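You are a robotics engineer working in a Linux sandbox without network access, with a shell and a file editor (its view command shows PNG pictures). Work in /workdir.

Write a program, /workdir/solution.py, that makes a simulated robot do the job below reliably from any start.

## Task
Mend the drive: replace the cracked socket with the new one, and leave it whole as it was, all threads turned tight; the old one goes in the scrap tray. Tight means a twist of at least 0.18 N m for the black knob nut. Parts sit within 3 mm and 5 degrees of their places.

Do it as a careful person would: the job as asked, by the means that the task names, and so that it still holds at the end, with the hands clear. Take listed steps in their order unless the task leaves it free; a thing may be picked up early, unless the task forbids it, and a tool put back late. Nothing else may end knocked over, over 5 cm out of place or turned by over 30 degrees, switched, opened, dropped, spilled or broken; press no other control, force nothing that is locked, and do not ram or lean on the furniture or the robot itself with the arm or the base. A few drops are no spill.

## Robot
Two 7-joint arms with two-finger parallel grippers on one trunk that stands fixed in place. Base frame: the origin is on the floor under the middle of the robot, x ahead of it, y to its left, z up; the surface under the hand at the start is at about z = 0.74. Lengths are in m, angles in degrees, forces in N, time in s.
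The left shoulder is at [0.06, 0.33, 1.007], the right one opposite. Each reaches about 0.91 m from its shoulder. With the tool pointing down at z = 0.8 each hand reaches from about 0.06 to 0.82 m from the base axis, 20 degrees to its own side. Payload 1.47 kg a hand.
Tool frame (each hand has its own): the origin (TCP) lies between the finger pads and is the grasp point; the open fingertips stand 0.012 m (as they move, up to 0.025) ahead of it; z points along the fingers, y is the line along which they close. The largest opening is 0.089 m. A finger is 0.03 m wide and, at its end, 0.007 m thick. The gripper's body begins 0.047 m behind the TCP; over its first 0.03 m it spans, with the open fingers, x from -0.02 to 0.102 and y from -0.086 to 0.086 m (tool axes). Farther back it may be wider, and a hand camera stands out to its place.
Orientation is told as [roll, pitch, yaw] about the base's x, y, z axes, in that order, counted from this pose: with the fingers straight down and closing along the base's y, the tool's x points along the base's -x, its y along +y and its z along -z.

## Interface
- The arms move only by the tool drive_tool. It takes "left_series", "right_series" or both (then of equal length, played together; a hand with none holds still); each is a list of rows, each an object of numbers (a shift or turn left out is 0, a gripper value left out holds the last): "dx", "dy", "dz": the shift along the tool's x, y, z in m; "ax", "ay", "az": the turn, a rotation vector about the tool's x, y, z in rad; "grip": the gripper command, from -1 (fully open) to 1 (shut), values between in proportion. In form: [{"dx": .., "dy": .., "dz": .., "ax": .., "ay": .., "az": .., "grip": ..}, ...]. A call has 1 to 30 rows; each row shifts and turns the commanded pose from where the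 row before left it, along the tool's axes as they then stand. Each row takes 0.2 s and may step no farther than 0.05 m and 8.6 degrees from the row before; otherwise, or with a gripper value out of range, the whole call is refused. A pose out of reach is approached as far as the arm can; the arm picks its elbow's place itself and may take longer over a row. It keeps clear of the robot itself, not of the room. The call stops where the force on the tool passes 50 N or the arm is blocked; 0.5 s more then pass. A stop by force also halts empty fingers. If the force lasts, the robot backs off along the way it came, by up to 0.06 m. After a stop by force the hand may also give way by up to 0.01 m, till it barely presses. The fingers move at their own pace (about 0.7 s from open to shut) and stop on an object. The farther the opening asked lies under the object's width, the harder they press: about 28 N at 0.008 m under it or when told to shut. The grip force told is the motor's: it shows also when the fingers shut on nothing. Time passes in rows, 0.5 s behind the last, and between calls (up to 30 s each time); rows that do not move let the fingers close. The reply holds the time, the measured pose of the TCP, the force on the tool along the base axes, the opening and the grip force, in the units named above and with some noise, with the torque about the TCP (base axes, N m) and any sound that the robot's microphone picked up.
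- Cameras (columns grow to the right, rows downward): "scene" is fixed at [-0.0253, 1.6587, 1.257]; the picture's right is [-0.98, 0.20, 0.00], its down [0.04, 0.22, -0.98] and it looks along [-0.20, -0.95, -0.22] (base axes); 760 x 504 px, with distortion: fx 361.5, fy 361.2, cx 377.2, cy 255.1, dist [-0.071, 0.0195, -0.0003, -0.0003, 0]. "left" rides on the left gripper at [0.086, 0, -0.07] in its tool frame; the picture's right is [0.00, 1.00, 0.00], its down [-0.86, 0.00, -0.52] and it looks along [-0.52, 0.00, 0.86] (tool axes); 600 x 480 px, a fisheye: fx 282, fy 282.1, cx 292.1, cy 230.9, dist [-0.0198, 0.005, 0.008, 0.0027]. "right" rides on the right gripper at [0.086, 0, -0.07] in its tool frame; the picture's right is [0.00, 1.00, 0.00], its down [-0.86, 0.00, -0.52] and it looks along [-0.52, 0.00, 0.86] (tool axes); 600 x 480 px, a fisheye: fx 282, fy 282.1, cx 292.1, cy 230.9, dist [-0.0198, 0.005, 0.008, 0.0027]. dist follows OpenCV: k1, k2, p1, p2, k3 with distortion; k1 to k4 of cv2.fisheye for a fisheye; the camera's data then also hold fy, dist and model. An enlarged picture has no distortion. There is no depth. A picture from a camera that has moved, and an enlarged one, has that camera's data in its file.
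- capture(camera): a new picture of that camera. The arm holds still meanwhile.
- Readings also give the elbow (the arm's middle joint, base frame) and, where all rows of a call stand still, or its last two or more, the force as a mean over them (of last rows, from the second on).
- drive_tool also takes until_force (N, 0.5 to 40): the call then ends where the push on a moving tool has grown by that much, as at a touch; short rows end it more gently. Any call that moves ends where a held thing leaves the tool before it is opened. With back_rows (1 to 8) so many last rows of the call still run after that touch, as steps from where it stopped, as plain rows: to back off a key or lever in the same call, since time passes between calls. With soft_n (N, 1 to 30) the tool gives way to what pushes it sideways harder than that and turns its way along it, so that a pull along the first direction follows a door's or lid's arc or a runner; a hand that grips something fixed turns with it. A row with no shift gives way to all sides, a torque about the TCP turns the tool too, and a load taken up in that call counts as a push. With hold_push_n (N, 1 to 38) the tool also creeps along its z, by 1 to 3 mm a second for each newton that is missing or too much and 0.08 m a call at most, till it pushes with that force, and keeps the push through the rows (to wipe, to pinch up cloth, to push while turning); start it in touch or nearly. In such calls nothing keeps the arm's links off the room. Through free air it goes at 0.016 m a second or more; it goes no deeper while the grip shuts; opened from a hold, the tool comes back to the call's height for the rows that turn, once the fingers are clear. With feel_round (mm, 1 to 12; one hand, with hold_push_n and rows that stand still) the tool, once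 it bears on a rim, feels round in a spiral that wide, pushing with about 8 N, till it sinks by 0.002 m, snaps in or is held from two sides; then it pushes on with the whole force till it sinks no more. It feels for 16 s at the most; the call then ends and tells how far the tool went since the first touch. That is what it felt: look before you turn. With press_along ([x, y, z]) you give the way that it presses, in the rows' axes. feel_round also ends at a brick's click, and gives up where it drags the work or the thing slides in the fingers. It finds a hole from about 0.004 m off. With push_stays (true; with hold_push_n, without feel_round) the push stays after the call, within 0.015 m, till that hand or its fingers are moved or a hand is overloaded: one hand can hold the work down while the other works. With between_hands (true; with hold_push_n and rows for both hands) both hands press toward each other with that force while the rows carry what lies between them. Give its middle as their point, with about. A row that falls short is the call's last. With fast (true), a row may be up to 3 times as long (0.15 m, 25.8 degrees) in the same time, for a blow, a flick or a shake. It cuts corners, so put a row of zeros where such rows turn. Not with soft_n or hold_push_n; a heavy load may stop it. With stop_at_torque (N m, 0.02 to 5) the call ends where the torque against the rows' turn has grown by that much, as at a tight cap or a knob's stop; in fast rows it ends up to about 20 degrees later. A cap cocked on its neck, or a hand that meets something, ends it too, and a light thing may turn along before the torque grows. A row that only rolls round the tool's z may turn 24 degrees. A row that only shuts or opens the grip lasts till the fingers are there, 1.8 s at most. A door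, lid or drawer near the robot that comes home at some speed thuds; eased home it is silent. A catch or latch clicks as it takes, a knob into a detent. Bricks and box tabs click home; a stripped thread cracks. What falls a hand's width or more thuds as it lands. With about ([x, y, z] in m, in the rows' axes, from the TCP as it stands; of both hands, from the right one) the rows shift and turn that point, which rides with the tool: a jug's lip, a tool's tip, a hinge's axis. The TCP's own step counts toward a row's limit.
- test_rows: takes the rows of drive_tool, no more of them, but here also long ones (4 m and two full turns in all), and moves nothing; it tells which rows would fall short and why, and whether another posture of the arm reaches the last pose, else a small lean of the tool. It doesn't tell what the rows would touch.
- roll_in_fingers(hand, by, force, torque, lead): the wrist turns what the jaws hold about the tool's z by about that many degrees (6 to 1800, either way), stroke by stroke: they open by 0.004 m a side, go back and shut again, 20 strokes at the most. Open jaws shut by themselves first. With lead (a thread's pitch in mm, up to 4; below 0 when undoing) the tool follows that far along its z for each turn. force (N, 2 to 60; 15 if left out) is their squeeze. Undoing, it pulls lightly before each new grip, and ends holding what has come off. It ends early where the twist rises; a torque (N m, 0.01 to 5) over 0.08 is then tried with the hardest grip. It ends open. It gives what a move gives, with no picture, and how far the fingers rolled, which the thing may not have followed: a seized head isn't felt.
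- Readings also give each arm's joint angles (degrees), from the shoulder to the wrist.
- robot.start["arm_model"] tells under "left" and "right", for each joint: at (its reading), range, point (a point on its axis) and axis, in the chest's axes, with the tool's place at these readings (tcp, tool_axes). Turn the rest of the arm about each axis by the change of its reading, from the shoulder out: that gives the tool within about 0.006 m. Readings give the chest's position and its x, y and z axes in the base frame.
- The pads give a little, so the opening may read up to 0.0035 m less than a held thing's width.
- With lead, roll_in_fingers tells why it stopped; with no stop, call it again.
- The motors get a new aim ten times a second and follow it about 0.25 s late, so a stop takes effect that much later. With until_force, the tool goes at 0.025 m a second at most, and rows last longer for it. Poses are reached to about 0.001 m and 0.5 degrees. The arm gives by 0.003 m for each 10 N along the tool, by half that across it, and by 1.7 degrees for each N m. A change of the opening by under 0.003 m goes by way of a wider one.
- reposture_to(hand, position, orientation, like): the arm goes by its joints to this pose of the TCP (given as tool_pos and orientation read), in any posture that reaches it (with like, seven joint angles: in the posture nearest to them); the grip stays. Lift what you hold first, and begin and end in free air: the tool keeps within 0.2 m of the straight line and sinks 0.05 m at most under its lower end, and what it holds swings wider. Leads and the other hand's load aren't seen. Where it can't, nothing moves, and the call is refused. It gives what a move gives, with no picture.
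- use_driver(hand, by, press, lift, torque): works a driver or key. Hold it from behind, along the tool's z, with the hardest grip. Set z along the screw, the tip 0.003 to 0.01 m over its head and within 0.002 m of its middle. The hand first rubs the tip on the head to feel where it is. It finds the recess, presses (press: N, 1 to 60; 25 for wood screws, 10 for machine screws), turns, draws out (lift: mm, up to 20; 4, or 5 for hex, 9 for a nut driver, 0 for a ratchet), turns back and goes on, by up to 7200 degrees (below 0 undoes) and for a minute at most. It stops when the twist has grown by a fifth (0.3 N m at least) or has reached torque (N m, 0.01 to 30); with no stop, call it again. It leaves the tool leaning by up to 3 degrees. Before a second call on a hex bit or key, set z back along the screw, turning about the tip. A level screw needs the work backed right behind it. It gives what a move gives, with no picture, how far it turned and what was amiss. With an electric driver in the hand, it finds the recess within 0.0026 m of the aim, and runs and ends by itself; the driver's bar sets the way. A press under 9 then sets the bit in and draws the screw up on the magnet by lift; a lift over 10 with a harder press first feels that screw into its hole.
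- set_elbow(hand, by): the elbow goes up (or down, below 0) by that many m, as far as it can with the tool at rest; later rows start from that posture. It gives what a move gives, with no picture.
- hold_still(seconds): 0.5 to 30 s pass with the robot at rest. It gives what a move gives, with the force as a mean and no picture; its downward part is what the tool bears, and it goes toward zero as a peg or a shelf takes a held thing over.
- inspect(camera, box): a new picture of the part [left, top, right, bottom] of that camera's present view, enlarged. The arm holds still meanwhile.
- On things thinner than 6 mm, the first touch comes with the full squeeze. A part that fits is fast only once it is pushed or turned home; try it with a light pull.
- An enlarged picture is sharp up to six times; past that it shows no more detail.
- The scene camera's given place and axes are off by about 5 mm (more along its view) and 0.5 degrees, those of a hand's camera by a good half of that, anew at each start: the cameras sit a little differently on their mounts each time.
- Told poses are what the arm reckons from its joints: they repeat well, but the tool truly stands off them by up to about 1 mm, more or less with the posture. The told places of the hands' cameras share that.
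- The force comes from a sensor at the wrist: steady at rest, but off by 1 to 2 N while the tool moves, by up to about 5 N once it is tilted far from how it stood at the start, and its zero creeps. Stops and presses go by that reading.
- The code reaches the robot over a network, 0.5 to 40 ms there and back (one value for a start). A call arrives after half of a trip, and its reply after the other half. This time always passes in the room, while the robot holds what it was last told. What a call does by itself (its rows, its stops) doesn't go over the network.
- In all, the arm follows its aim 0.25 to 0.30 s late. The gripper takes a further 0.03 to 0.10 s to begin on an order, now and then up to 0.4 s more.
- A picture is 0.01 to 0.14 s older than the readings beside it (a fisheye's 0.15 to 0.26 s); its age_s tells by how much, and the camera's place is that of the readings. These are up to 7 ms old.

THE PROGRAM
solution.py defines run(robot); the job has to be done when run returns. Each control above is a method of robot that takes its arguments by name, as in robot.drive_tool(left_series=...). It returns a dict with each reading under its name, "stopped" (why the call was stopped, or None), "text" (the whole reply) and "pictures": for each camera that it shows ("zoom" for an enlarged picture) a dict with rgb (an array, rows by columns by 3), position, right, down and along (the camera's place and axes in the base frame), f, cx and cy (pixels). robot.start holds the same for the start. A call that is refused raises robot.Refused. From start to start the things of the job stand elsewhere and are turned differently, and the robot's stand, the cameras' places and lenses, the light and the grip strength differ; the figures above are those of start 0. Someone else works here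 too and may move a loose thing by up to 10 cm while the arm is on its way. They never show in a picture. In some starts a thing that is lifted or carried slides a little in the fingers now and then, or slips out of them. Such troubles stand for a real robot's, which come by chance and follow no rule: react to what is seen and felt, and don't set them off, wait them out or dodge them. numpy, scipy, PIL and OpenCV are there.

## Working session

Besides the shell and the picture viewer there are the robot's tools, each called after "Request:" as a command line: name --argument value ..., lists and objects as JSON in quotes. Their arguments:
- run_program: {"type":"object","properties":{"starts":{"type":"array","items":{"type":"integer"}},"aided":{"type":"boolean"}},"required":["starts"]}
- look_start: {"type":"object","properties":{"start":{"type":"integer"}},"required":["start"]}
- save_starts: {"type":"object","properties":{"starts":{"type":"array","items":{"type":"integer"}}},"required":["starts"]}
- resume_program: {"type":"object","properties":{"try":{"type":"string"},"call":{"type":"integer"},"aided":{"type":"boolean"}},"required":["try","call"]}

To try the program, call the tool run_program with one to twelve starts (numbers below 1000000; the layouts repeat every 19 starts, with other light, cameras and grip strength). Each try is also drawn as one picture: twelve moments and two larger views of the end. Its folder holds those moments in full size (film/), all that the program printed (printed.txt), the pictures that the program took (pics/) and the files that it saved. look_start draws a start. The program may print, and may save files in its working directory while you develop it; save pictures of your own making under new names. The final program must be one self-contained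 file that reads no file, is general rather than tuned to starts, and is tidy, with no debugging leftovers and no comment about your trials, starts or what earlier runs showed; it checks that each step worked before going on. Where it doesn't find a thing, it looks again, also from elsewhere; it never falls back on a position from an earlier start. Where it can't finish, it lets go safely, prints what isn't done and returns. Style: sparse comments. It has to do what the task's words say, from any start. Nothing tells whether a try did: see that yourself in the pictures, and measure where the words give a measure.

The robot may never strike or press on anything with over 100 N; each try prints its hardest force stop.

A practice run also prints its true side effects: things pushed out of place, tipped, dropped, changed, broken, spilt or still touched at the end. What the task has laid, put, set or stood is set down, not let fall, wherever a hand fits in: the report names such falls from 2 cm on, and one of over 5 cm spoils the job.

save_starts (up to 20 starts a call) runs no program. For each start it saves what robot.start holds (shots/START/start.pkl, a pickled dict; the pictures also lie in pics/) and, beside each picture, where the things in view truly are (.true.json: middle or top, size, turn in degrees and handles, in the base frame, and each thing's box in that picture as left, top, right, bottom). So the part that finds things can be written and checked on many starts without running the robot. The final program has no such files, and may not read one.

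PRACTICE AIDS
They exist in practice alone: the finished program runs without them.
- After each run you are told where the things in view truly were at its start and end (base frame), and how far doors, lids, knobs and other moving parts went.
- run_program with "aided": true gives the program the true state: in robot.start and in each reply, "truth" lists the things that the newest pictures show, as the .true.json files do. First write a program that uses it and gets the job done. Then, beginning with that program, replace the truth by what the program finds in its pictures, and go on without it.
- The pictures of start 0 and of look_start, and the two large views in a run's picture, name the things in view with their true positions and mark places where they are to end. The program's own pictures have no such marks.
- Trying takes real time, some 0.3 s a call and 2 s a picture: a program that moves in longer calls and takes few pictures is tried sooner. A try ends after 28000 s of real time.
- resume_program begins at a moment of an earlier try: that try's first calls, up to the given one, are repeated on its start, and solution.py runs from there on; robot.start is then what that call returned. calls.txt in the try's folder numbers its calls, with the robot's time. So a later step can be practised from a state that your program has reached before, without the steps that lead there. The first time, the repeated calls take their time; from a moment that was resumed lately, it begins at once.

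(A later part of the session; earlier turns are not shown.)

```bash
cd /workdir && wc -l src/* && cat src/f_arm* src/g_parts*
```

```text
  113 src/a_head.py
  149 src/b_solid.py
   59 src/c_parts.py
  239 src/d_view.py
  247 src/e_find.py
  234 src/f_arm.py
  120 src/g_parts.py
  183 src/h_scene.py
  476 src/i_job.py
 1820 total
# ---------------------------------------------------------------- arms

UPPER_ARM, FOREARM, FOREARM_CRANK, WRIST_BACK, WRIST_ASIDE = 0.298, 0.351, 12.75, 0.247, 0.076
FULL_OPENING = 0.089
TRAVEL_HEIGHT = BENCH + 0.24
TIPPED = 35
STILL = {}


def row(twist):
    """The row that moves the tool by a twist, told in its own frame."""
    return {key: float(value) for key, value in zip(("dx", "dy", "dz", "ax", "ay", "az"), np.round(twist, 7)) if value}


def grip_row(opening):
    return {"grip": float(np.clip(1 - 2 * opening / FULL_OPENING, -1, 1))}


def rows_through(start, waypoints, pace):
    rows = []
    for end in waypoints:
        distance, angle = apart(start, end)
        count = max(1, int(np.ceil(max(distance / pace, angle / min(8.4, 600 * pace)))))
        poses = [nudged(start, twist_between(start, end) * k / count) for k in range(count + 1)]
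        rows += [row(twist_between(np.eye(4), inv(a) @ b)) for a, b in zip(poses, poses[1:])]
        start = end
    return rows


def lean_of(tool):
    return angle_between(tool[:3, 2], -UP)


class Arm:
    def __init__(self, robot, side, readings):
        self.robot, self.side, self.readings = robot, side, readings
        self.sign = 1 if side == "left" else -1
        chest = pose(readings["chest position"], np.array(readings["chest axes"]).T)
        self.shoulder = apply(chest, robot.start["arm_model"][side]["point"][1])
        self.mount, self.calibrated = np.zeros(6), False
        self.load = self.hold = None
        self.wide = View(robot.start["pictures"][side], self.pose, self.width, self.mount)

    def read(self, name):
        return np.array(self.readings[f"{self.side}_{name}"], float)

    @property
    def pose(self):
        return pose(self.read("tool_pos"), Rotation.from_euler("xyz", self.read("orientation"), degrees=True).as_matrix() @ DOWN)

    @property
    def width(self):
        return float(self.read("grip_width"))

    def take(self, part, hold):
        self.load, self.hold = part, hold
        part.held, part.T = True, inv(self.pose) @ part.T

    def leave(self, lost=False):
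        part, self.load = self.load, None
        part.held, part.lost, part.T = False, lost, self.pose @ part.T

    # Reach

    def slack(self, T):
        """How much farther the arm could stretch with the tool at T."""
        inward = self.shoulder - (T[:3, 3] - WRIST_BACK * T[:3, 2])
        aside = unit(inward - (inward @ T[:3, 2]) * T[:3, 2])
        return UPPER_ARM + FOREARM - np.linalg.norm(inward - WRIST_ASIDE * aside)

    def bearing(self, T):
        x, y, _ = T[:3, 3] - WRIST_BACK * T[:3, 2] - self.shoulder
        return np.degrees(np.arctan2(y, x))

    def forearm(self, T):
        """The forearm's end and direction and the elbow's axis, if the elbow is up in the plane of the arm."""
        z = T[:3, 2]
        along = back = T[:3, 3] - WRIST_BACK * z - self.shoulder
        for _ in range(2):
            end = back - WRIST_ASIDE * unit(along - (along @ z) * z)
            reach, hinge = np.linalg.norm(end), unit(np.array([-end[1], end[0], 0]))
            droop = np.degrees(np.arccos(min(1, (FOREARM ** 2 + reach ** 2 - UPPER_ARM ** 2) / (2 * FOREARM * reach))))
            along = turn(hinge, droop + FOREARM_CRANK) @ end / reach
        return self.shoulder + end, along, hinge

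    def wrist(self, T):
        """The last three joints' turns."""
        z, (_, along, hinge) = T[:3, 2], self.forearm(T)
        aside = along - (along @ z) * z
        return angle_round(along, np.cross(along, z), hinge), angle_between(along, z), angle_round(z, T[:3, 0], aside)

    def limb(self, T):
        """Points along the middle of the wrist and forearm."""
        end, along, _ = self.forearm(T)
        return np.array([backed(T, WRIST_BACK)[:3, 3]] + [end - along * back for back in np.arange(0, 0.3, 0.04)])

    def roll(self, T):
        """The last joint's turn from the middle of its range, anticlockwise from above."""
        return self.wrist(T)[2]

    def strain(self, T, reserve=True):
        """How awkward a pose is; infinite if it is out of reach."""
        slack = self.slack(T)
        if not 0.005 + 0.007 * reserve <= slack <= 0.42:
            return np.inf
        twist, bend, roll = np.abs(self.wrist(T))
        return np.inf if twist > 125 or bend < 15 or roll > 166 - 14 * reserve else roll / 2 + 1500 * max(0, 0.03 - slack)

    def within_reach(self, T):
        inward = unit((self.shoulder - T[:3, 3]) * [1, 1, 0])
        for _ in range(200):
            if self.slack(T) >= 0.01:
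                break
            T = shifted(T, 0.002 * inward)
        return T

    def way_up(self, T, height):
        """Poses from T up to a height, drawn in toward the shoulder where the reach ends."""
        rise = max(0.0, height - T[2, 3])
        return [self.within_reach(raised(T, z)) for z in np.linspace(0, rise, 2 + int(rise / 0.044))[1:]]

    def upright(self, position, roll):
        T = pose(position, DOWN)
        return pose(position, turn(UP, roll + 180 + self.bearing(T)) @ DOWN)

    def crossing(self, target):
        """Poses on the straight way to the target, turning the way round that the last joint allows."""
        start = self.pose
        swing = self.roll(target) + self.bearing(target) - self.roll(start) - self.bearing(start)
        tipping = Rotation.from_matrix(turn(UP, -swing) @ target[:3, :3] @ start[:3, :3].T).as_rotvec()
        shift = target[:3, 3] - start[:3, 3]
        count = 2 + int(max(np.linalg.norm(shift) / 0.03, (abs(swing) + np.degrees(np.linalg.norm(tipping))) / 8))
        return [pose(start[:3, 3] + s * shift, turn(UP, s * swing) @ Rotation.from_rotvec(s * tipping).as_matrix() @ start[:3, :3])
                for s in np.linspace(0, 1, count)]

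    # Moving

    def call(self, control, **arguments):
        self.readings.update(control(**arguments))
        if self.load and ("left the tool" in self.readings["text"] or self.width < 0.004):
            self.leave(lost=True)
            raise Trouble("it slipped out of the fingers")

    def check_arrival(self, T):
        distance, angle = apart(self.pose, T)
        if distance > 0.015 or angle > 6:
            raise Trouble(f"the {self.side} hand fell short of its aim")

    def drive(self, rows, **options):
        """Play the rows. Tells whether they ran to their end, without a stop by force or torque."""
        for first in range(0, len(rows), 30):
            self.call(self.robot.drive_tool, **{f"{self.side}_series": rows[first:first + 30]}, **options)
            stopped = self.readings["stopped"]
            if stopped and ("left the tool" in stopped or not options.keys() & {"until_force", "stop_at_torque", "feel_round"}):
                raise Trouble(f"the {self.side} hand was {stopped}")
            if stopped:
                return False
        return True

    def move(self, *waypoints, pace=0.045):
        self.drive(rows_through(self.pose, waypoints, pace) + [STILL])
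        self.check_arrival(waypoints[-1])

    def feel(self, *waypoints, force=5.0, pace=0.005):
        """Move slowly and stop at a touch. Tells whether the way was free."""
        free = self.drive(rows_through(self.pose, waypoints, pace) + [STILL], until_force=force)
        if free:
            self.check_arrival(waypoints[-1])
        return free

    def feel_round(self):
        """Press the load down and circle until it drops into its place."""
        self.drive([STILL] * 3, hold_push_n=10, feel_round=2.5, press_along=(-self.pose[2, :3]).tolist())

    def settle(self, T):
        distance, angle = apart(self.pose, T)
        if distance > 0.9 * MM or angle > 0.8:
            self.move(T, pace=0.005)

    def grip(self, opening):
        self.drive([grip_row(opening)])

    def travel(self, target, opening=None):
        """Take the empty hand to the target, over the top of everything on the bench."""
        distance, angle = apart(self.pose, target)
        far = distance > 0.03 or angle > 25 or abs(self.roll(self.pose) - self.roll(target)) > 30
        if far:
            self.hover(target)
        if opening and abs(self.width - opening) > 0.001:
            self.grip(opening)
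        if far:
            self.move(*self.way_up(target, TRAVEL_HEIGHT)[::-1], target)
        else:
            self.move(target, pace=0.02)

    def hover(self, target, height=TRAVEL_HEIGHT):
        """Go up and over to the pose above the target. The hand only tips far at the two ends of the way."""
        if self.pose[2, 3] < height - 0.01:
            self.move(*self.way_up(self.pose, height))
        ends = self.pose, self.way_up(target, height)[-1]
        for T in ends:
            if lean_of(T) > TIPPED:
                eased = turn(unit(np.cross(T[:3, 2], -UP)), lean_of(T) - 30) @ T[:3, :3]
                self.reposture(self.within_reach(pose(T[:3, 3], eased)))
        self.reposture(ends[1])

    def reposture(self, T):
        twist, bend, roll = self.wrist(T)
        like = np.array([-self.sign * self.bearing(T), 15, 0, 115, self.sign * twist, bend, self.sign * roll])
        angles = Rotation.from_matrix(T[:3, :3] @ DOWN).as_euler("xyz", degrees=True)
        self.call(self.robot.reposture_to, hand=self.side, position=T[:3, 3].tolist(), orientation=angles.tolist(), like=like.tolist())
        self.check_arrival(T)

    def rest(self):
        place = self.upright(self.shoulder + [0.22, self.sign * 0.16, 0.09], 0)
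        if apart(self.pose, place)[0] > 0.03:
            self.travel(place)

    def look(self, points=None):
        """A new picture: the whole view, or an enlarged one of these points."""
        time.sleep(0.25)
        if points is None:
            picture = self.robot.capture(camera=self.side)["pictures"][self.side]
        else:
            pixels = self.wide.project(apply(self.wide.tool @ inv(self.pose), points))
            size = np.array(self.wide.rgb.shape[1::-1])
            low, high = np.clip(pixels.min(0), 0, size), np.clip(pixels.max(0), 0, size)
            half = np.clip((high - low).max() / 2 + 15, 60, 190)
            centre = np.clip((low + high) / 2, half, size - half)
            corners = [int(value) for value in (*(centre - half), *(centre + half))]
            picture = self.robot.inspect(camera=self.side, box=corners)["pictures"]["zoom"]
        return View(picture, self.pose, self.width, self.mount)


# ---------------------------------------------------------------- parts and the bench

# A place to grip a part, in millimetres in its frame; the fingers close along the axis.
Grip = namedtuple("Grip", "point axis width opening cost", defaults=[0])
# The tool's pose in the part's frame.
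Hold = namedtuple("Hold", "tool width opening cost")
GRIP_DEPTH = 4.5 * MM
LEANS = (0, 5, -5, 9, -9, 13, -13, 19, -19, 30, -30)


class Part(Body):
    """A part of the drive. Its seat is given in the frame's axes; the last `guided` millimetres lead into it.

    Its axle is the line round which it may roll in the fingers.
    """

    def __init__(self, name, shape, seat, guided, grips, tints, folds=(1, 1), axle=UP, threaded=False):
        super().__init__(name, shape, np.eye(4), tints, folds)
        self.seat, self.guided, self.threaded = pose(np.array(seat) * MM), guided * MM, threaded
        self.grips, self.axle, self.fixed = grips, axle, True

    def placed(self, T):
        """A stand-in for the part, lying at T."""
        trial = copy(self)
        trial.held, trial.T = False, T
        return trial

    def holds(self):
        """The ways to take the part from above, as it lies."""
        lowest = self.corners()[:, 2].min()
        for grip, side, lean in product(self.grips, (1, -1), LEANS):
            y = side * self.T[:3, :3] @ grip.axis
            if abs(y[2]) < 0.72:
                z = unit(y * y[2] - UP)
                R = np.c_[np.cross(y, z), y, z] @ turn(Y, lean)
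                tip = apply(self.T, np.array(grip.point) * MM) + z * GRIP_DEPTH
                tip[2] = max(tip[2], lowest + 0.002 + 0.0155 * abs(R[2, 0]))
                tool = backed(pose(tip, R), tip_reach(grip.width * MM))
                yield Hold(inv(self.T) @ tool, grip.width * MM, grip.opening * MM, grip.cost + 8 * lean_of(tool))

    def attitudes(self, tool, opening):
        """The ways to put the part down with the tool so placed on it, best first, as (cost, pose over the ground).

        It goes upright if the hand can lean far enough; else it is tipped to fall upright, or on a side.
        """
        approach, hand = tool[:3, 2], apply(tool, hand_shape(round(opening / MM), True).corners)
        sides = [side * grip.axis for grip in self.grips if grip.axis[2] == 0 and grip.width < 55 for side in (1, -1)]
        options = [(2000, self.shape.resting(laying(approach)))]
        for (rank, goal), most in product([(0, -UP)] + [(1, side) for side in sides], (78, 64, 52, 30, 0)):
            lean = min(most, angle_between(approach, goal))
            down = turn(unit(np.cross(approach, goal)), lean) @ approach
            T, left = self.shape.resting(laying(down)), angle_between(down, goal)
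            fall = max(0.0, 0.0015 - apply(T, hand)[:, 2].min())
            if fall < 0.019 and (lean < TIPPED or tool[:3, 0] @ down < 0.35):
                options.append((300 * rank + 500 * (left > 30) + 6 * min(left, 40) + 1e4 * fall + lean / 10, raised(T, fall)))
        return sorted(options, key=lambda option: option[0])


def drive_parts():
    """The parts in the order in which they come off, and last the new socket."""
    nut = [Grip((0, 0, 14), turn(UP, angle) @ X, 29, 38) for angle in (22.5, 67.5, 112.5, 157.5)]
    nut.append(Grip((0, 0, 10), UP, 20, 34, 60))
    guard = [Grip((x, 0, 14.5), axis, width, width + 17, 2 * abs(x)) for x in (0, 45, -45) for axis, width in ((Y, 36.6), (UP, 28.6))]
    spring = [Grip((0, 0, 6.8), Y, 11.5, 28), Grip((0, 0, 6.8), UP, 11.5, 28), Grip((0, 0, 6.8), X, 61, 73, 100)]
    motor = [Grip((0, 0, 91.5), Y, 52.5, 70)] + [Grip((0, 0, 60), turn(UP, angle) @ X, 48, 66, 60) for angle in range(0, 180, 20)]
    keeper = [Grip((0, y, 10.3), axis, width, width + 18, 8 * abs(y)) for y in (0, 24, -24) for axis, width in ((X, 22), (UP, 20))]
    keeper.append(Grip((0, 0, 10), Y, 68, 80, 100))
    socket = [Grip((0, 0, 12), X, 67, 77), Grip((18.5, 0, 10.5), Y, 21.6, 42, 60), Grip((18.5, 0, 9.8), UP, 19.5, 40, 60),
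              Grip((-25.5, 0, 12), Y, 16, 30, 250)]
    return [Part("first knob nut", nut_shape(), (-105, 0, 123.7), 6.5, nut, "black grey", (1, 8), threaded=True),
            Part("second knob nut", nut_shape(), (105, 0, 123.7), 6.5, nut, "black grey", (1, 8), threaded=True),
            Part("guard", guard_shape(), (0, 0, 117.9), 12, guard, "grey", (1, 2)),
            Part("spring pack", spring_shape(), (27.5, -48.05, 117.6), 12, spring, "cream", (4, 2), axle=X),
            Part("motor", motor_shape(), (-42.2, 0, 12.4), 15, motor, "black grey"),
            Part("keeper", keeper_shape(), (47.85, 0, 96.8), 16, keeper, "blue", (2, 2)),
            Part("cracked socket", socket_shape(), (29.3, 0, 76.4), 6, socket, "brown"),
            Part("new socket", socket_shape(), (29.3, 0, 76.4), 6, socket, "orange red")]


class BenchMap:
    """Where the bench is bare, and how tall the unknown things on it may be."""
    CELL = 0.005
    XS, YS = np.arange(0.1, 1.05, CELL), np.arange(-0.8, 0.9, CELL)

    def __init__(self, views, known):
        layers = np.array([layer([view], "other", self.XS, self.YS, BENCH, known) for view in views])
        covered = np.nansum(layers, axis=0) / np.where(np.isnan(layers).all(0), np.nan, np.isfinite(layers).sum(0))
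        _, patches, sizes, _ = cv2.connectedComponentsWithStats((covered < 0.4).astype(np.uint8))
        areas = sizes[1:, cv2.CC_STAT_AREA]
        self.bare = np.isin(patches, 1 + np.flatnonzero(areas > 0.2 * areas.max()))
        self.usable, on_bench = self.bare, np.cumsum(self.bare, axis=0) > 0
        self.unknown, self.edge = ~self.bare & ~np.isnan(covered) & on_bench, self.inside(on_bench)
        self.heights = np.clip(2.5 * (self.inside(self.unknown) - 0.012), 0, 0.27)

    def inside(self, mask):
        return cv2.distanceTransform(mask.astype(np.uint8), cv2.DIST_L2, 5) * self.CELL

    def cells(self, points):
        index = np.round((points[..., :2] - [self.XS[0], self.YS[0]]) / self.CELL).astype(int)
        return np.clip(index[..., 0], 0, len(self.XS) - 1), np.clip(index[..., 1], 0, len(self.YS) - 1)

    def under(self, points):
        outline = cv2.convexHull(np.c_[self.cells(points)[::-1]])
        return cv2.fillConvexPoly(np.zeros(self.bare.shape, np.uint8), outline, 1) > 0

    def headroom(self, points):
        return (points[:, 2] - BENCH - self.heights[self.cells(points)]).min()

    def room(self, margins):
        """For each cell, the distance to the nearest thing, with an extra margin round each of these bodies."""
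        return np.min([self.inside(self.usable)] + [self.inside(~self.under(body.corners())) - margin for body, margin in margins], 0)

    def skyline(self, bodies):
        """For each cell, the height at which a thing passes safely over it."""
        tops = np.where(self.unknown, 0.05, 0.012)
        for corners in (apply(body.T, solid.corners) for body in bodies for solid in body.shape.solids):
            tops = np.maximum(tops, self.under(corners) * (corners[:, 2].max() - BENCH))
        return BENCH + np.maximum(self.heights, 0.018 + cv2.dilate(tops, cv2.getStructuringElement(cv2.MORPH_ELLIPSE, (9, 9))))
```

```bash
cd /workdir && sed -n 1,420p src/i_job*
```

```text
# ---------------------------------------------------------------- the job

LOOK_DISTANCE = 0.07
PITCH, TIGHT = 1 * MM, 0.3


class Strokes:
    """Turns a nut on its stud, stroke by stroke; angles count anticlockwise from above."""

    def __init__(self, arm, nut, opening):
        """The fingers are round the nut, whose pose is given in the base frame."""
        self.arm, self.start, self.opening, self.turned = arm, arm.pose, opening, 0.0
        self.nut = inv(self.start) @ nut
        straight = lean_of(self.start) < 2
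        self.axis = -UP if straight else self.nut[:3, 2]
        self.stroke, self.step = (180, 22.5) if straight else (90, 8.2)
        self.about = apply(self.nut, 0.014 * UP)

    def winding(self, degrees, step=90):
        count = max(1, int(np.ceil(abs(degrees) / min(step, self.step))))
        return [row(np.r_[0, 0, 0, self.axis * np.radians(degrees / count)])] * count

    def rising(self, height):
        return [row(np.r_[self.axis * height, 0, 0, 0])]

    def play(self, rows, **options):
        return self.arm.drive(rows, about=self.about.tolist(), **options)

    def wind(self, way):
        """One stroke, giving way to the stud. Tells whether it ran freely."""
        if way > 0:
            return self.play([grip_row(0)] + self.winding(self.stroke) + [STILL] * 2, soft_n=1)
        return self.play([grip_row(0)] + self.winding(-self.stroke, 12) + [STILL] * 2, soft_n=1, stop_at_torque=0.1)

    def holds_on(self):
        """Pull lightly. Tells whether the thread holds the nut; if not, it stays lifted."""
        height = self.arm.pose[2, 3]
        self.play(self.rising(0.004) + [STILL] * 2)
        if self.arm.pose[2, 3] - height > 0.0018:
            return False
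        self.play(self.rising(-0.004))
        return True

    def swung(self, way):
        angle = way * yaw_of(self.arm.pose @ inv(self.start))
        return way * ((angle + 60) % 360 - 60)

    def regrip(self, way):
        """Open and go back to the start of the stroke, at the height that the nut has reached."""
        angle = self.swung(way)
        self.turned += angle
        self.play([grip_row(self.opening)] + self.winding(-angle) + self.rising(PITCH * angle / 360) + [STILL])
        self.arm.settle(raised(self.start, PITCH * self.turned / 360))

    def twist(self):
        return self.arm.read("moment")[2] - np.cross(self.arm.pose[:3, :3] @ self.about, self.arm.read("wrist_force"))[2]

    def tighten(self):
        """Turn on in small steps. Tells whether the twist has reached the tight value."""
        idle = self.twist()
        self.arm.grip(0)
        for _ in range(20):
            self.play(self.winding(-3))
            if self.twist() - idle > TIGHT:
                return True
        return False


class Job(Scene):
    def __init__(self, robot):
        super().__init__(robot)
        self.failed_holds = []

    def steps(self):
        yield "find the drive, the new socket and the scrap tray", self.survey
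        for part in self.covers:
            yield f"take off the {part.name}", partial(self.carry, part, None, None)
        yield "put the cracked socket in the scrap tray", partial(self.carry, self.old, self.tray_places, self.scrap)
        for part in [self.new] + self.covers[::-1]:
            yield f"fit the {part.name}", partial(self.carry, part, self.seat_places, self.install)

    # Planning

    def clear(self, tool, opening, part, on_drive=False):
        """Whether the hand has room at this pose, with all things but the part."""
        hand = hand_shape(round(opening / MM), True)
        in_tray = not part.held and self.over(self.tray, part)
        margins = {self.drive: -0.001 if on_drive else 0.0015, self.tray: 0.002 if in_tray else 0.006}
        return self.bench.headroom(apply(tool, hand.skin)) > 0.0005 and all(
            gap(body.shape, body.T, hand, tool) > margins.get(body, 0.003) for body in self.bodies(part))

    def limb_clear(self, arm, tool, part):
        """Whether the wrist and forearm, which come down with a tipped hand, have room too."""
        if lean_of(tool) < TIPPED:
            return True
        limb = np.vstack([arm.limb(tool), arm.limb(backed(tool, LOOK_DISTANCE))])
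        underside = (limb[:, None] + level(circle(0, 0, 0.05, 8), -0.04)).reshape(-1, 3)
        return self.bench.headroom(underside) > 0 and all(
            body.shape.distance(apply(inv(body.T), limb)).min() > 0.08 for body in self.bodies(part))

    def stations(self, part, T, tool, way):
        """The tool's poses for working on the part at T; on a stud they span a stroke that way round."""
        stroke = 0 if not part.threaded else 180 if lean_of(T @ tool) < 2 else 90
        return [T @ flat(0, 0, 0, angle) @ tool for angle in np.linspace(0, way * stroke, 3 if way * stroke else 1)]

    def approach(self, tool):
        """Poses on the way by which the hand comes to a part."""
        return [backed(tool, 0.03), backed(tool, LOOK_DISTANCE), raised(backed(tool, LOOK_DISTANCE), 0.04)]

    def deliveries(self, arm, part, hold, places):
        """The places to which this hold can bring the part, easiest first, each as (strain, place, the tool's poses)."""
        to_seat, options = places == self.seat_places, []
        for T in places(part):
            if lean_of(T @ hold.tool) < (22 if to_seat else 33):
                tools = self.stations(part, T, hold.tool, -to_seat)
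                options.append((max(arm.strain(tool, not part.held) for tool in tools), T, tools))
        return sorted((option for option in options if option[0] < np.inf), key=lambda option: option[0])

    def best_place(self, arm, part, hold, places):
        return next((T for _, T, tools in self.deliveries(arm, part, hold, places)[:12]
                     if all(self.clear(tool, hold.opening, part, places == self.seat_places) for tool in tools)), None)

    def plan(self, part, places=None, way=1):
        """An arm and a hold that take the part to one of the places or, without any, to the bench."""
        seated, options = self.seated(part), []
        for hold, arm in product(part.holds(), self.arms):
            tools = self.stations(part, part.T, hold.tool, way * seated)
            cost = hold.cost + max(map(arm.strain, tools)) + 100 * (arm is not self.main)
            cost += sum(400 for distance, angle in (apart(tools[0], T) for T in self.failed_holds) if distance < 0.015 and angle < 25)
            if cost < np.inf and places:
                cost += min((strain for strain, *_ in self.deliveries(arm, part, hold, places)), default=np.inf)
            elif cost < np.inf and not seated:
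                cost += 3 * part.attitudes(hold.tool, hold.opening)[0][0]
            options.append((cost, arm, hold, tools))
        for cost, arm, hold, tools in sorted(options, key=lambda option: option[0]):
            if (cost < np.inf and gap(part.shape, np.eye(4), hand_shape(round(hold.opening / MM), True), hold.tool) > 0
                    and all(self.clear(tool, hold.opening, part, seated) for tool in tools + self.approach(tools[0]))
                    and (seated or self.clear(tools[0], hold.width, part)) and self.limb_clear(arm, tools[0], part)
                    and (not places or self.best_place(arm, part, hold, places) is not None)):
                return arm, hold
        return None

    def seat_places(self, part):
        seat = levelled(self.drive.T @ part.seat)
        return [seat @ flat(0, 0, 0, yaw) for yaw in (range(0, 360, 20) if part.threaded else [0])]

    def tray_places(self, part):
        down = -(self.holder(part).pose @ part.T if part.held else part.T)[2, :3]
        rest = part.shape.resting(min(part.rests(), key=lambda R: angle_between(-R[2], down)))
        rest = shifted(rest, -apply(rest, part.shape.middle) * [1, 1, 0])
        return [flat(*self.tray.T[:2, 3], BENCH + 0.004, yaw_of(self.tray.T) + yaw) @ rest for yaw in range(0, 360, 15)]

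    def holder(self, part):
        return next(arm for arm in self.arms if arm.load is part)

    def bare_places(self, arm, rest, taker):
        """The places on the bench where the load can be put down in this attitude, roomy and near ones first."""
        part, tool, bench = arm.load, inv(arm.load.T), self.bench
        tall, tipped = np.ptp(apply(rest, part.shape.corners)[:, 2]) > 0.06, lean_of(rest @ tool) > TIPPED
        room = bench.room([(body, (0.11 if tall else 0.03) if body in (self.new, self.tray) else 0.0) for body in self.bodies(part)])
        spots = np.stack(np.meshgrid(bench.XS[::3], bench.YS[::3]), -1).reshape(-1, 2)
        for user in (arm, taker):
            spots = spots[np.abs(np.linalg.norm(spots - user.shoulder[:2], axis=1) - 0.47) < 0.2]
        here, options = arm.pose @ part.T, []
        for swing in range(-180, 180, 15 if tipped else 30):
            T = flat(0, 0, BENCH, yaw_of(here @ inv(rest)) + swing) @ rest
            free = room[bench.cells(spots[:, None] + apply(T, part.shape.skin[::5])[:, :2])].min(1)
            costs = (np.linalg.norm(spots - here[:2, 3], axis=1) + abs(swing) / 1500 - 8 * np.minimum(free, 0.08 if tipped else 0.055)
                     - 2 * np.minimum(bench.edge[bench.cells(spots)], 0.12))
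            usable = ((costs[k], shifted(T, (*spots[k], 0))) for k in np.argsort(costs)[:400] if free[k] > 0.015)
            strained = ((cost, arm.strain(T @ tool), T) for cost, T in usable)
            options += islice(((cost + strain / 400, T) for cost, strain, T in strained if strain < (76 if tipped else 68)), 0, 40, 4)
        return (T for _, T in sorted(options, key=lambda option: option[0])
                if self.limb_clear(arm, T @ tool, part) and self.clear(T @ tool, arm.hold.opening, part))

    def parking_place(self, arm, places):
        """A place on the bench for the load, if possible such that it can go on from there to the places."""
        part = arm.load
        taker = self.nearest_arm(self.tray.T[:3, 3]) if places == self.tray_places else self.main
        for (_, rest), user in product(part.attitudes(inv(part.T), arm.hold.opening), (taker, arm)):
            options = list(islice(self.bare_places(arm, rest, user), 25))
            if options:
                return next((T for T in options if not places or tilt_of(T) > 3 or self.plan(part.placed(T), places)), options[0])
        raise Trouble(f"there is no room on the bench for the {part.name}")

    def slides(self, part):
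        """The shifts by which a part can slide to where a hand could grip it, shortest first."""
        def gaps(shift):
            T = shifted(part.T, shift)
            room = [gap(part.shape, T, body.shape, body.T) for body in self.bodies(part)]
            return np.array(room + [self.bench.headroom(apply(T, part.shape.skin)) + 0.003])

        least = np.minimum(gaps(0), 0.002) - 0.002
        for distance, heading in product((0.012, 0.025, 0.05, 0.08), range(0, 360, 20)):
            shift = turn(UP, heading) @ X * distance
            if (all((gaps(share * shift) > least).all() for share in (1, 0.7, 0.4, 0.2))
                    and self.plan(part.placed(shifted(part.T, 0.7 * shift))) and self.plan(part.placed(shifted(part.T, shift)))):
                yield shift

    def presses(self, part):
        """The ways to put the shut fingertips on top of a part, as (arm, pose)."""
        inside = apply(part.T, part.shape.filling)
        middle, skin = inside.mean(0), apply(part.T, part.shape.skin)
        spots = [middle] + [(middle + 2 * point) / 3 for point in inside[:4]]
        leans = [np.eye(3)] + [turn(turn(UP, heading) @ X, lean) for lean in (17, 33) for heading in range(0, 360, 45)]
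        for lean, spot, yaw in product(leans, spots, range(0, 360, 15)):
            top = skin[np.hypot(*(skin - spot)[:, :2].T) < 0.016, 2].max(initial=spot[2])
            R = lean @ turn(UP, yaw) @ DOWN
            lowest_edge = np.r_[-np.array([0.015, 0.007]) * np.sign(R[2, :2].round(1)), tip_reach(0)]
            tool = pose(np.r_[spot[:2], top] - R @ lowest_edge, R)
            yield from ((arm, tool) for arm in self.arms if self.can_press(arm, tool, part))

    def can_press(self, arm, tool, part):
        return arm.strain(tool) < 80 and self.clear(tool, 0.001, part)

    # Handling

    def carry(self, part, places, deliver):
        """Deliver a part to one of the places, or without any to the bench, whatever befalls it on the way."""
        if part.fixed:
            self.set_fixed(part, False)
        upset = False
        for _ in range(14):
            try:
                if upset:
                    self.recover(places)
                upset = False
                for body in (self.drive, self.tray):
                    if body.lost:
                        self.hunt(body, 0.2, 0.3)
                if part.lost and not self.locate(part):
                    break
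                if not places and self.on_bench(part):
                    return
                arm, hold = (places and self.plan(part, places)) or self.plan(part) or (None, None)
                if arm is None and part is self.old and self.over(self.tray, part, -0.015):
                    return
                if arm is None:
                    self.drag(part)
                    continue
                self.failed_holds.append(part.T @ hold.tool)
                self.pick(arm, part, hold)
                self.failed_holds.pop()
                place = self.best_place(arm, part, hold._replace(tool=inv(part.T)), places) if places else None
                if place is not None:
                    return deliver(arm, part, place)
                self.park(arm, places)
            except (Trouble, self.robot.Refused) as trouble:
                print(f"{part.name}: {trouble}")
                upset = True
        raise Trouble(f"the {part.name} could not be moved")

    def recover(self, places=None):
        """After a mishap: put down what is still held, and draw the hands back."""
        for arm in self.arms:
            if arm.load:
                arm.feel(arm.within_reach(raised(arm.pose, 0.015)), force=15)
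                self.park(arm, places)
            elif arm.pose[2, 3] < TRAVEL_HEIGHT - 0.02:
                if arm.read("grip_force") > 3:
                    arm.grip(arm.width + 0.009)
                with suppress(Trouble):
                    arm.move(arm.within_reach(backed(arm.pose, 0.03)), pace=0.015)
                arm.move(*arm.way_up(arm.pose, TRAVEL_HEIGHT))

    def drag(self, part):
        """Put the fingertips on a part that no hand can grip, and slide it out into the open."""
        part.lost = True
        ways = list(islice(self.presses(part), 40))
        for shift in self.slides(part) if ways else ():
            for arm, tool in ways:
                if all(self.can_press(arm, shifted(tool, offset), part) for offset in (shift, 0.03 * UP, 0.06 * UP, shift + 0.04 * UP)):
                    self.call_up(arm)
                    arm.travel(arm.within_reach(raised(tool, 0.1)), 0.003)
                    if not self.lower(arm, raised(tool, 0.006)):
                        raise Trouble("the fingers met something on the way to it")
                    if not arm.feel(raised(tool, -0.004), force=3):
                        rows = [STILL] * 4 + rows_through(arm.pose, [shifted(arm.pose, shift)], 0.004)
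                        arm.drive(rows, hold_push_n=5, press_along=(-arm.pose[2, :3]).tolist())
                    part.T = shifted(part.T, shift)
                    return arm.move(arm.within_reach(raised(arm.pose, 0.03)), pace=0.015)
        raise Trouble("no hand can get at it")

    def reach_for(self, arm, part, hold):
        """Bring the open fingers round a part, looking on the way and again on arrival."""
        self.call_up(arm)
        arm.travel(arm.within_reach(backed(part.T @ hold.tool, LOOK_DISTANCE)), hold.opening)
        self.measure_part(arm, part)
        before, target = part.T, part.T @ hold.tool
        if not arm.feel(arm.within_reach(backed(target, 0.035)), target):
            part.lost = True
            raise Trouble("the fingers met something on the way to it")
        self.measure(arm, {part: ON_DRIVE}, part.corners(), (3, 1.5, 1))
        self.confirm(part, before, 0.4, 0.004)
        part.T = shifted(before, (part.T[:3, 3] - before[:3, 3]) * [1, 1, 0])
        arm.settle(part.T @ hold.tool)

    def pick(self, arm, part, hold):
        self.reach_for(arm, part, hold)
        seated = self.seated(part)
        if seated and part.threaded:
            self.unscrew(arm, part, hold)
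        arm.grip(0)
        if abs(arm.width - hold.width) > 0.006:
            part.lost = True
            raise Trouble("the fingers missed it")
        arm.take(part, hold)
        start = arm.pose
        if not arm.feel(arm.within_reach(raised(start, 0.01 + (part.guided if seated else 0.005))), force=15):
            arm.feel(start, force=15)
            self.release(arm, lost=True)
            raise Trouble("it does not come loose")
        if not self.measure_held(arm):
            raise Trouble("it does not sit in the fingers as it should")

    def unscrew(self, arm, nut, hold):
        strokes = Strokes(arm, nut.T, hold.opening)
        while strokes.turned < 9 * 360:
            strokes.wind(1)
            if not strokes.holds_on():
                nut.T = arm.pose @ strokes.nut
                return
            strokes.regrip(1)
            nut.T = raised(nut.T, PITCH * strokes.stroke / 360)
        raise Trouble("it does not come off its thread")

    def convey(self, arm, target):
        """Carry the load, just clear of all that is in the way, until it hovers over the target."""
        if max(lean_of(arm.pose), lean_of(target)) > TIPPED:
            return arm.hover(target, TRAVEL_HEIGHT + arm.load.shape.radius / 2)
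        skyline = self.bench.skyline(self.bodies(arm.load))
        points = np.vstack([hand_shape(round(arm.width / MM), True).skin, apply(arm.load.T, arm.load.shape.skin)])
        poses = arm.crossing(target)
        needed = [T[2, 3] + (skyline[self.bench.cells(apply(T, points))] - apply(T, points)[:, 2]).max() for T in poses]
        heights = [min(max(needed[max(0, k - 1):k + 2]), BENCH + 0.29) for k in range(len(poses))]
        poses = [arm.within_reach(raised(T, height - T[2, 3])) for T, height in zip(poses, heights)]
        arm.move(*arm.way_up(arm.pose, heights[0]), *poses[1:], pace=0.04)

    def lower(self, arm, target):
        """Come down on the target from wherever the hand hovers. Tells whether the way was free."""
        return arm.feel(*arm.way_up(target, arm.pose[2, 3])[::-1], target)

    def release(self, arm, lost=False):
        part, tool = arm.load, arm.pose
        arm.leave(lost)
        arm.grip(arm.hold.opening)
        arm.move(*(arm.within_reach(backed(tool, distance)) for distance in (0.025, LOOK_DISTANCE)), pace=0.015)

    def set_down(self, arm, place, seen=True):
        """Lower the load until it stands, and let go. A load that is tipped is let go just over the bench."""
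        part = arm.load
        target, tipped = place @ inv(part.T), lean_of(place @ inv(part.T)) > TIPPED
        if not self.lower(arm, raised(target, 0.005)):
            if arm.pose[2, 3] - target[2, 3] > (0.012 if seen else 0.05):
                raise Trouble("something is in the way where it is to be put down")
        elif arm.feel(raised(target, -0.001 if tipped else -0.02), force=3, pace=0.002) and not tipped:
            raise Trouble("it found nothing to stand on")
        self.release(arm, lost=not seen or min(angle_between(R[2], place[2, :3]) for R in part.rests()) > 5)

    def park(self, arm, places):
        part = arm.load
        place, usable = self.parking_place(arm, places), self.bench.usable
        self.bench.usable = usable & ~self.bench.under(apply(place, part.shape.corners))  # stays out of use if this fails
        self.convey(arm, place @ inv(part.T))
        self.set_down(arm, place, self.measure_held(arm))
        self.bench.usable = usable
        if not part.lost:
            self.measure_part(arm, part)

    def scrap(self, arm, part, place):
        before = self.tray.T
        self.convey(arm, place @ inv(part.T))
        seen = self.measure_held(arm, [self.tray.corners()], {self.tray: ON_BENCH})
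        self.confirm(self.tray, before, 0.3, 0.01)
        self.set_down(arm, shifted(place, (self.tray.T[:3, 3] - before[:3, 3]) * [1, 1, 0]), seen)
        before = self.tray.T
        self.measure(arm, {self.tray: ON_BENCH, part: ANYHOW}, self.tray.corners())
        self.confirm(self.tray, before, 0.3, 0.01)
        self.confirm(part, part.T, 0.3, 1)
        part.lost = False

    def install(self, arm, part, place):
        seat = inv(levelled(self.drive.T)) @ place

        def aim(height):
            return raised(levelled(self.drive.T) @ seat, height) @ inv(part.T)

        def sight():
            before = self.drive.T
            seen = self.measure_held(arm, [apply(before @ seat @ inv(part.T), part.corners(1.3))], {self.drive: ON_BENCH})
            self.confirm(self.drive, before, 0.45, 0.02)
            if not seen or arm.strain(aim(0), False) == np.inf or not self.clear(aim(0), arm.width, part, True):
                raise Trouble("it has slid in the fingers")

        self.convey(arm, aim(0))
        sight()
        for attempt in range(4):
            if not self.lower(arm, aim(part.guided + 0.004)):
                raise Trouble("something is in the way of its seat")
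            sight()
            arm.settle(aim(part.guided + 0.003))
            enter = self.start_thread if part.threaded else self.push_home
            if enter(arm, aim(0), attempt > 0):
                break
            arm.feel(raised(arm.pose, aim(part.guided + 0.004)[2, 3] - arm.pose[2, 3]), force=15)
        else:
            raise Trouble("it does not go in")
        self.release(arm)
        if part.threaded:
            self.measure_part(arm, part)
            arm = self.screw_down(part)
        if not self.sits_right(arm, part):
            raise Trouble("it does not sit right")
        self.set_fixed(part, True)

    def push_home(self, arm, home, search):
        arm.feel(raised(home, -0.004), force=8, pace=0.002)
        if search and arm.pose[2, 3] - home[2, 3] > 0.003:
            arm.feel_round()
        if arm.pose[2, 3] - home[2, 3] > 0.004:
```

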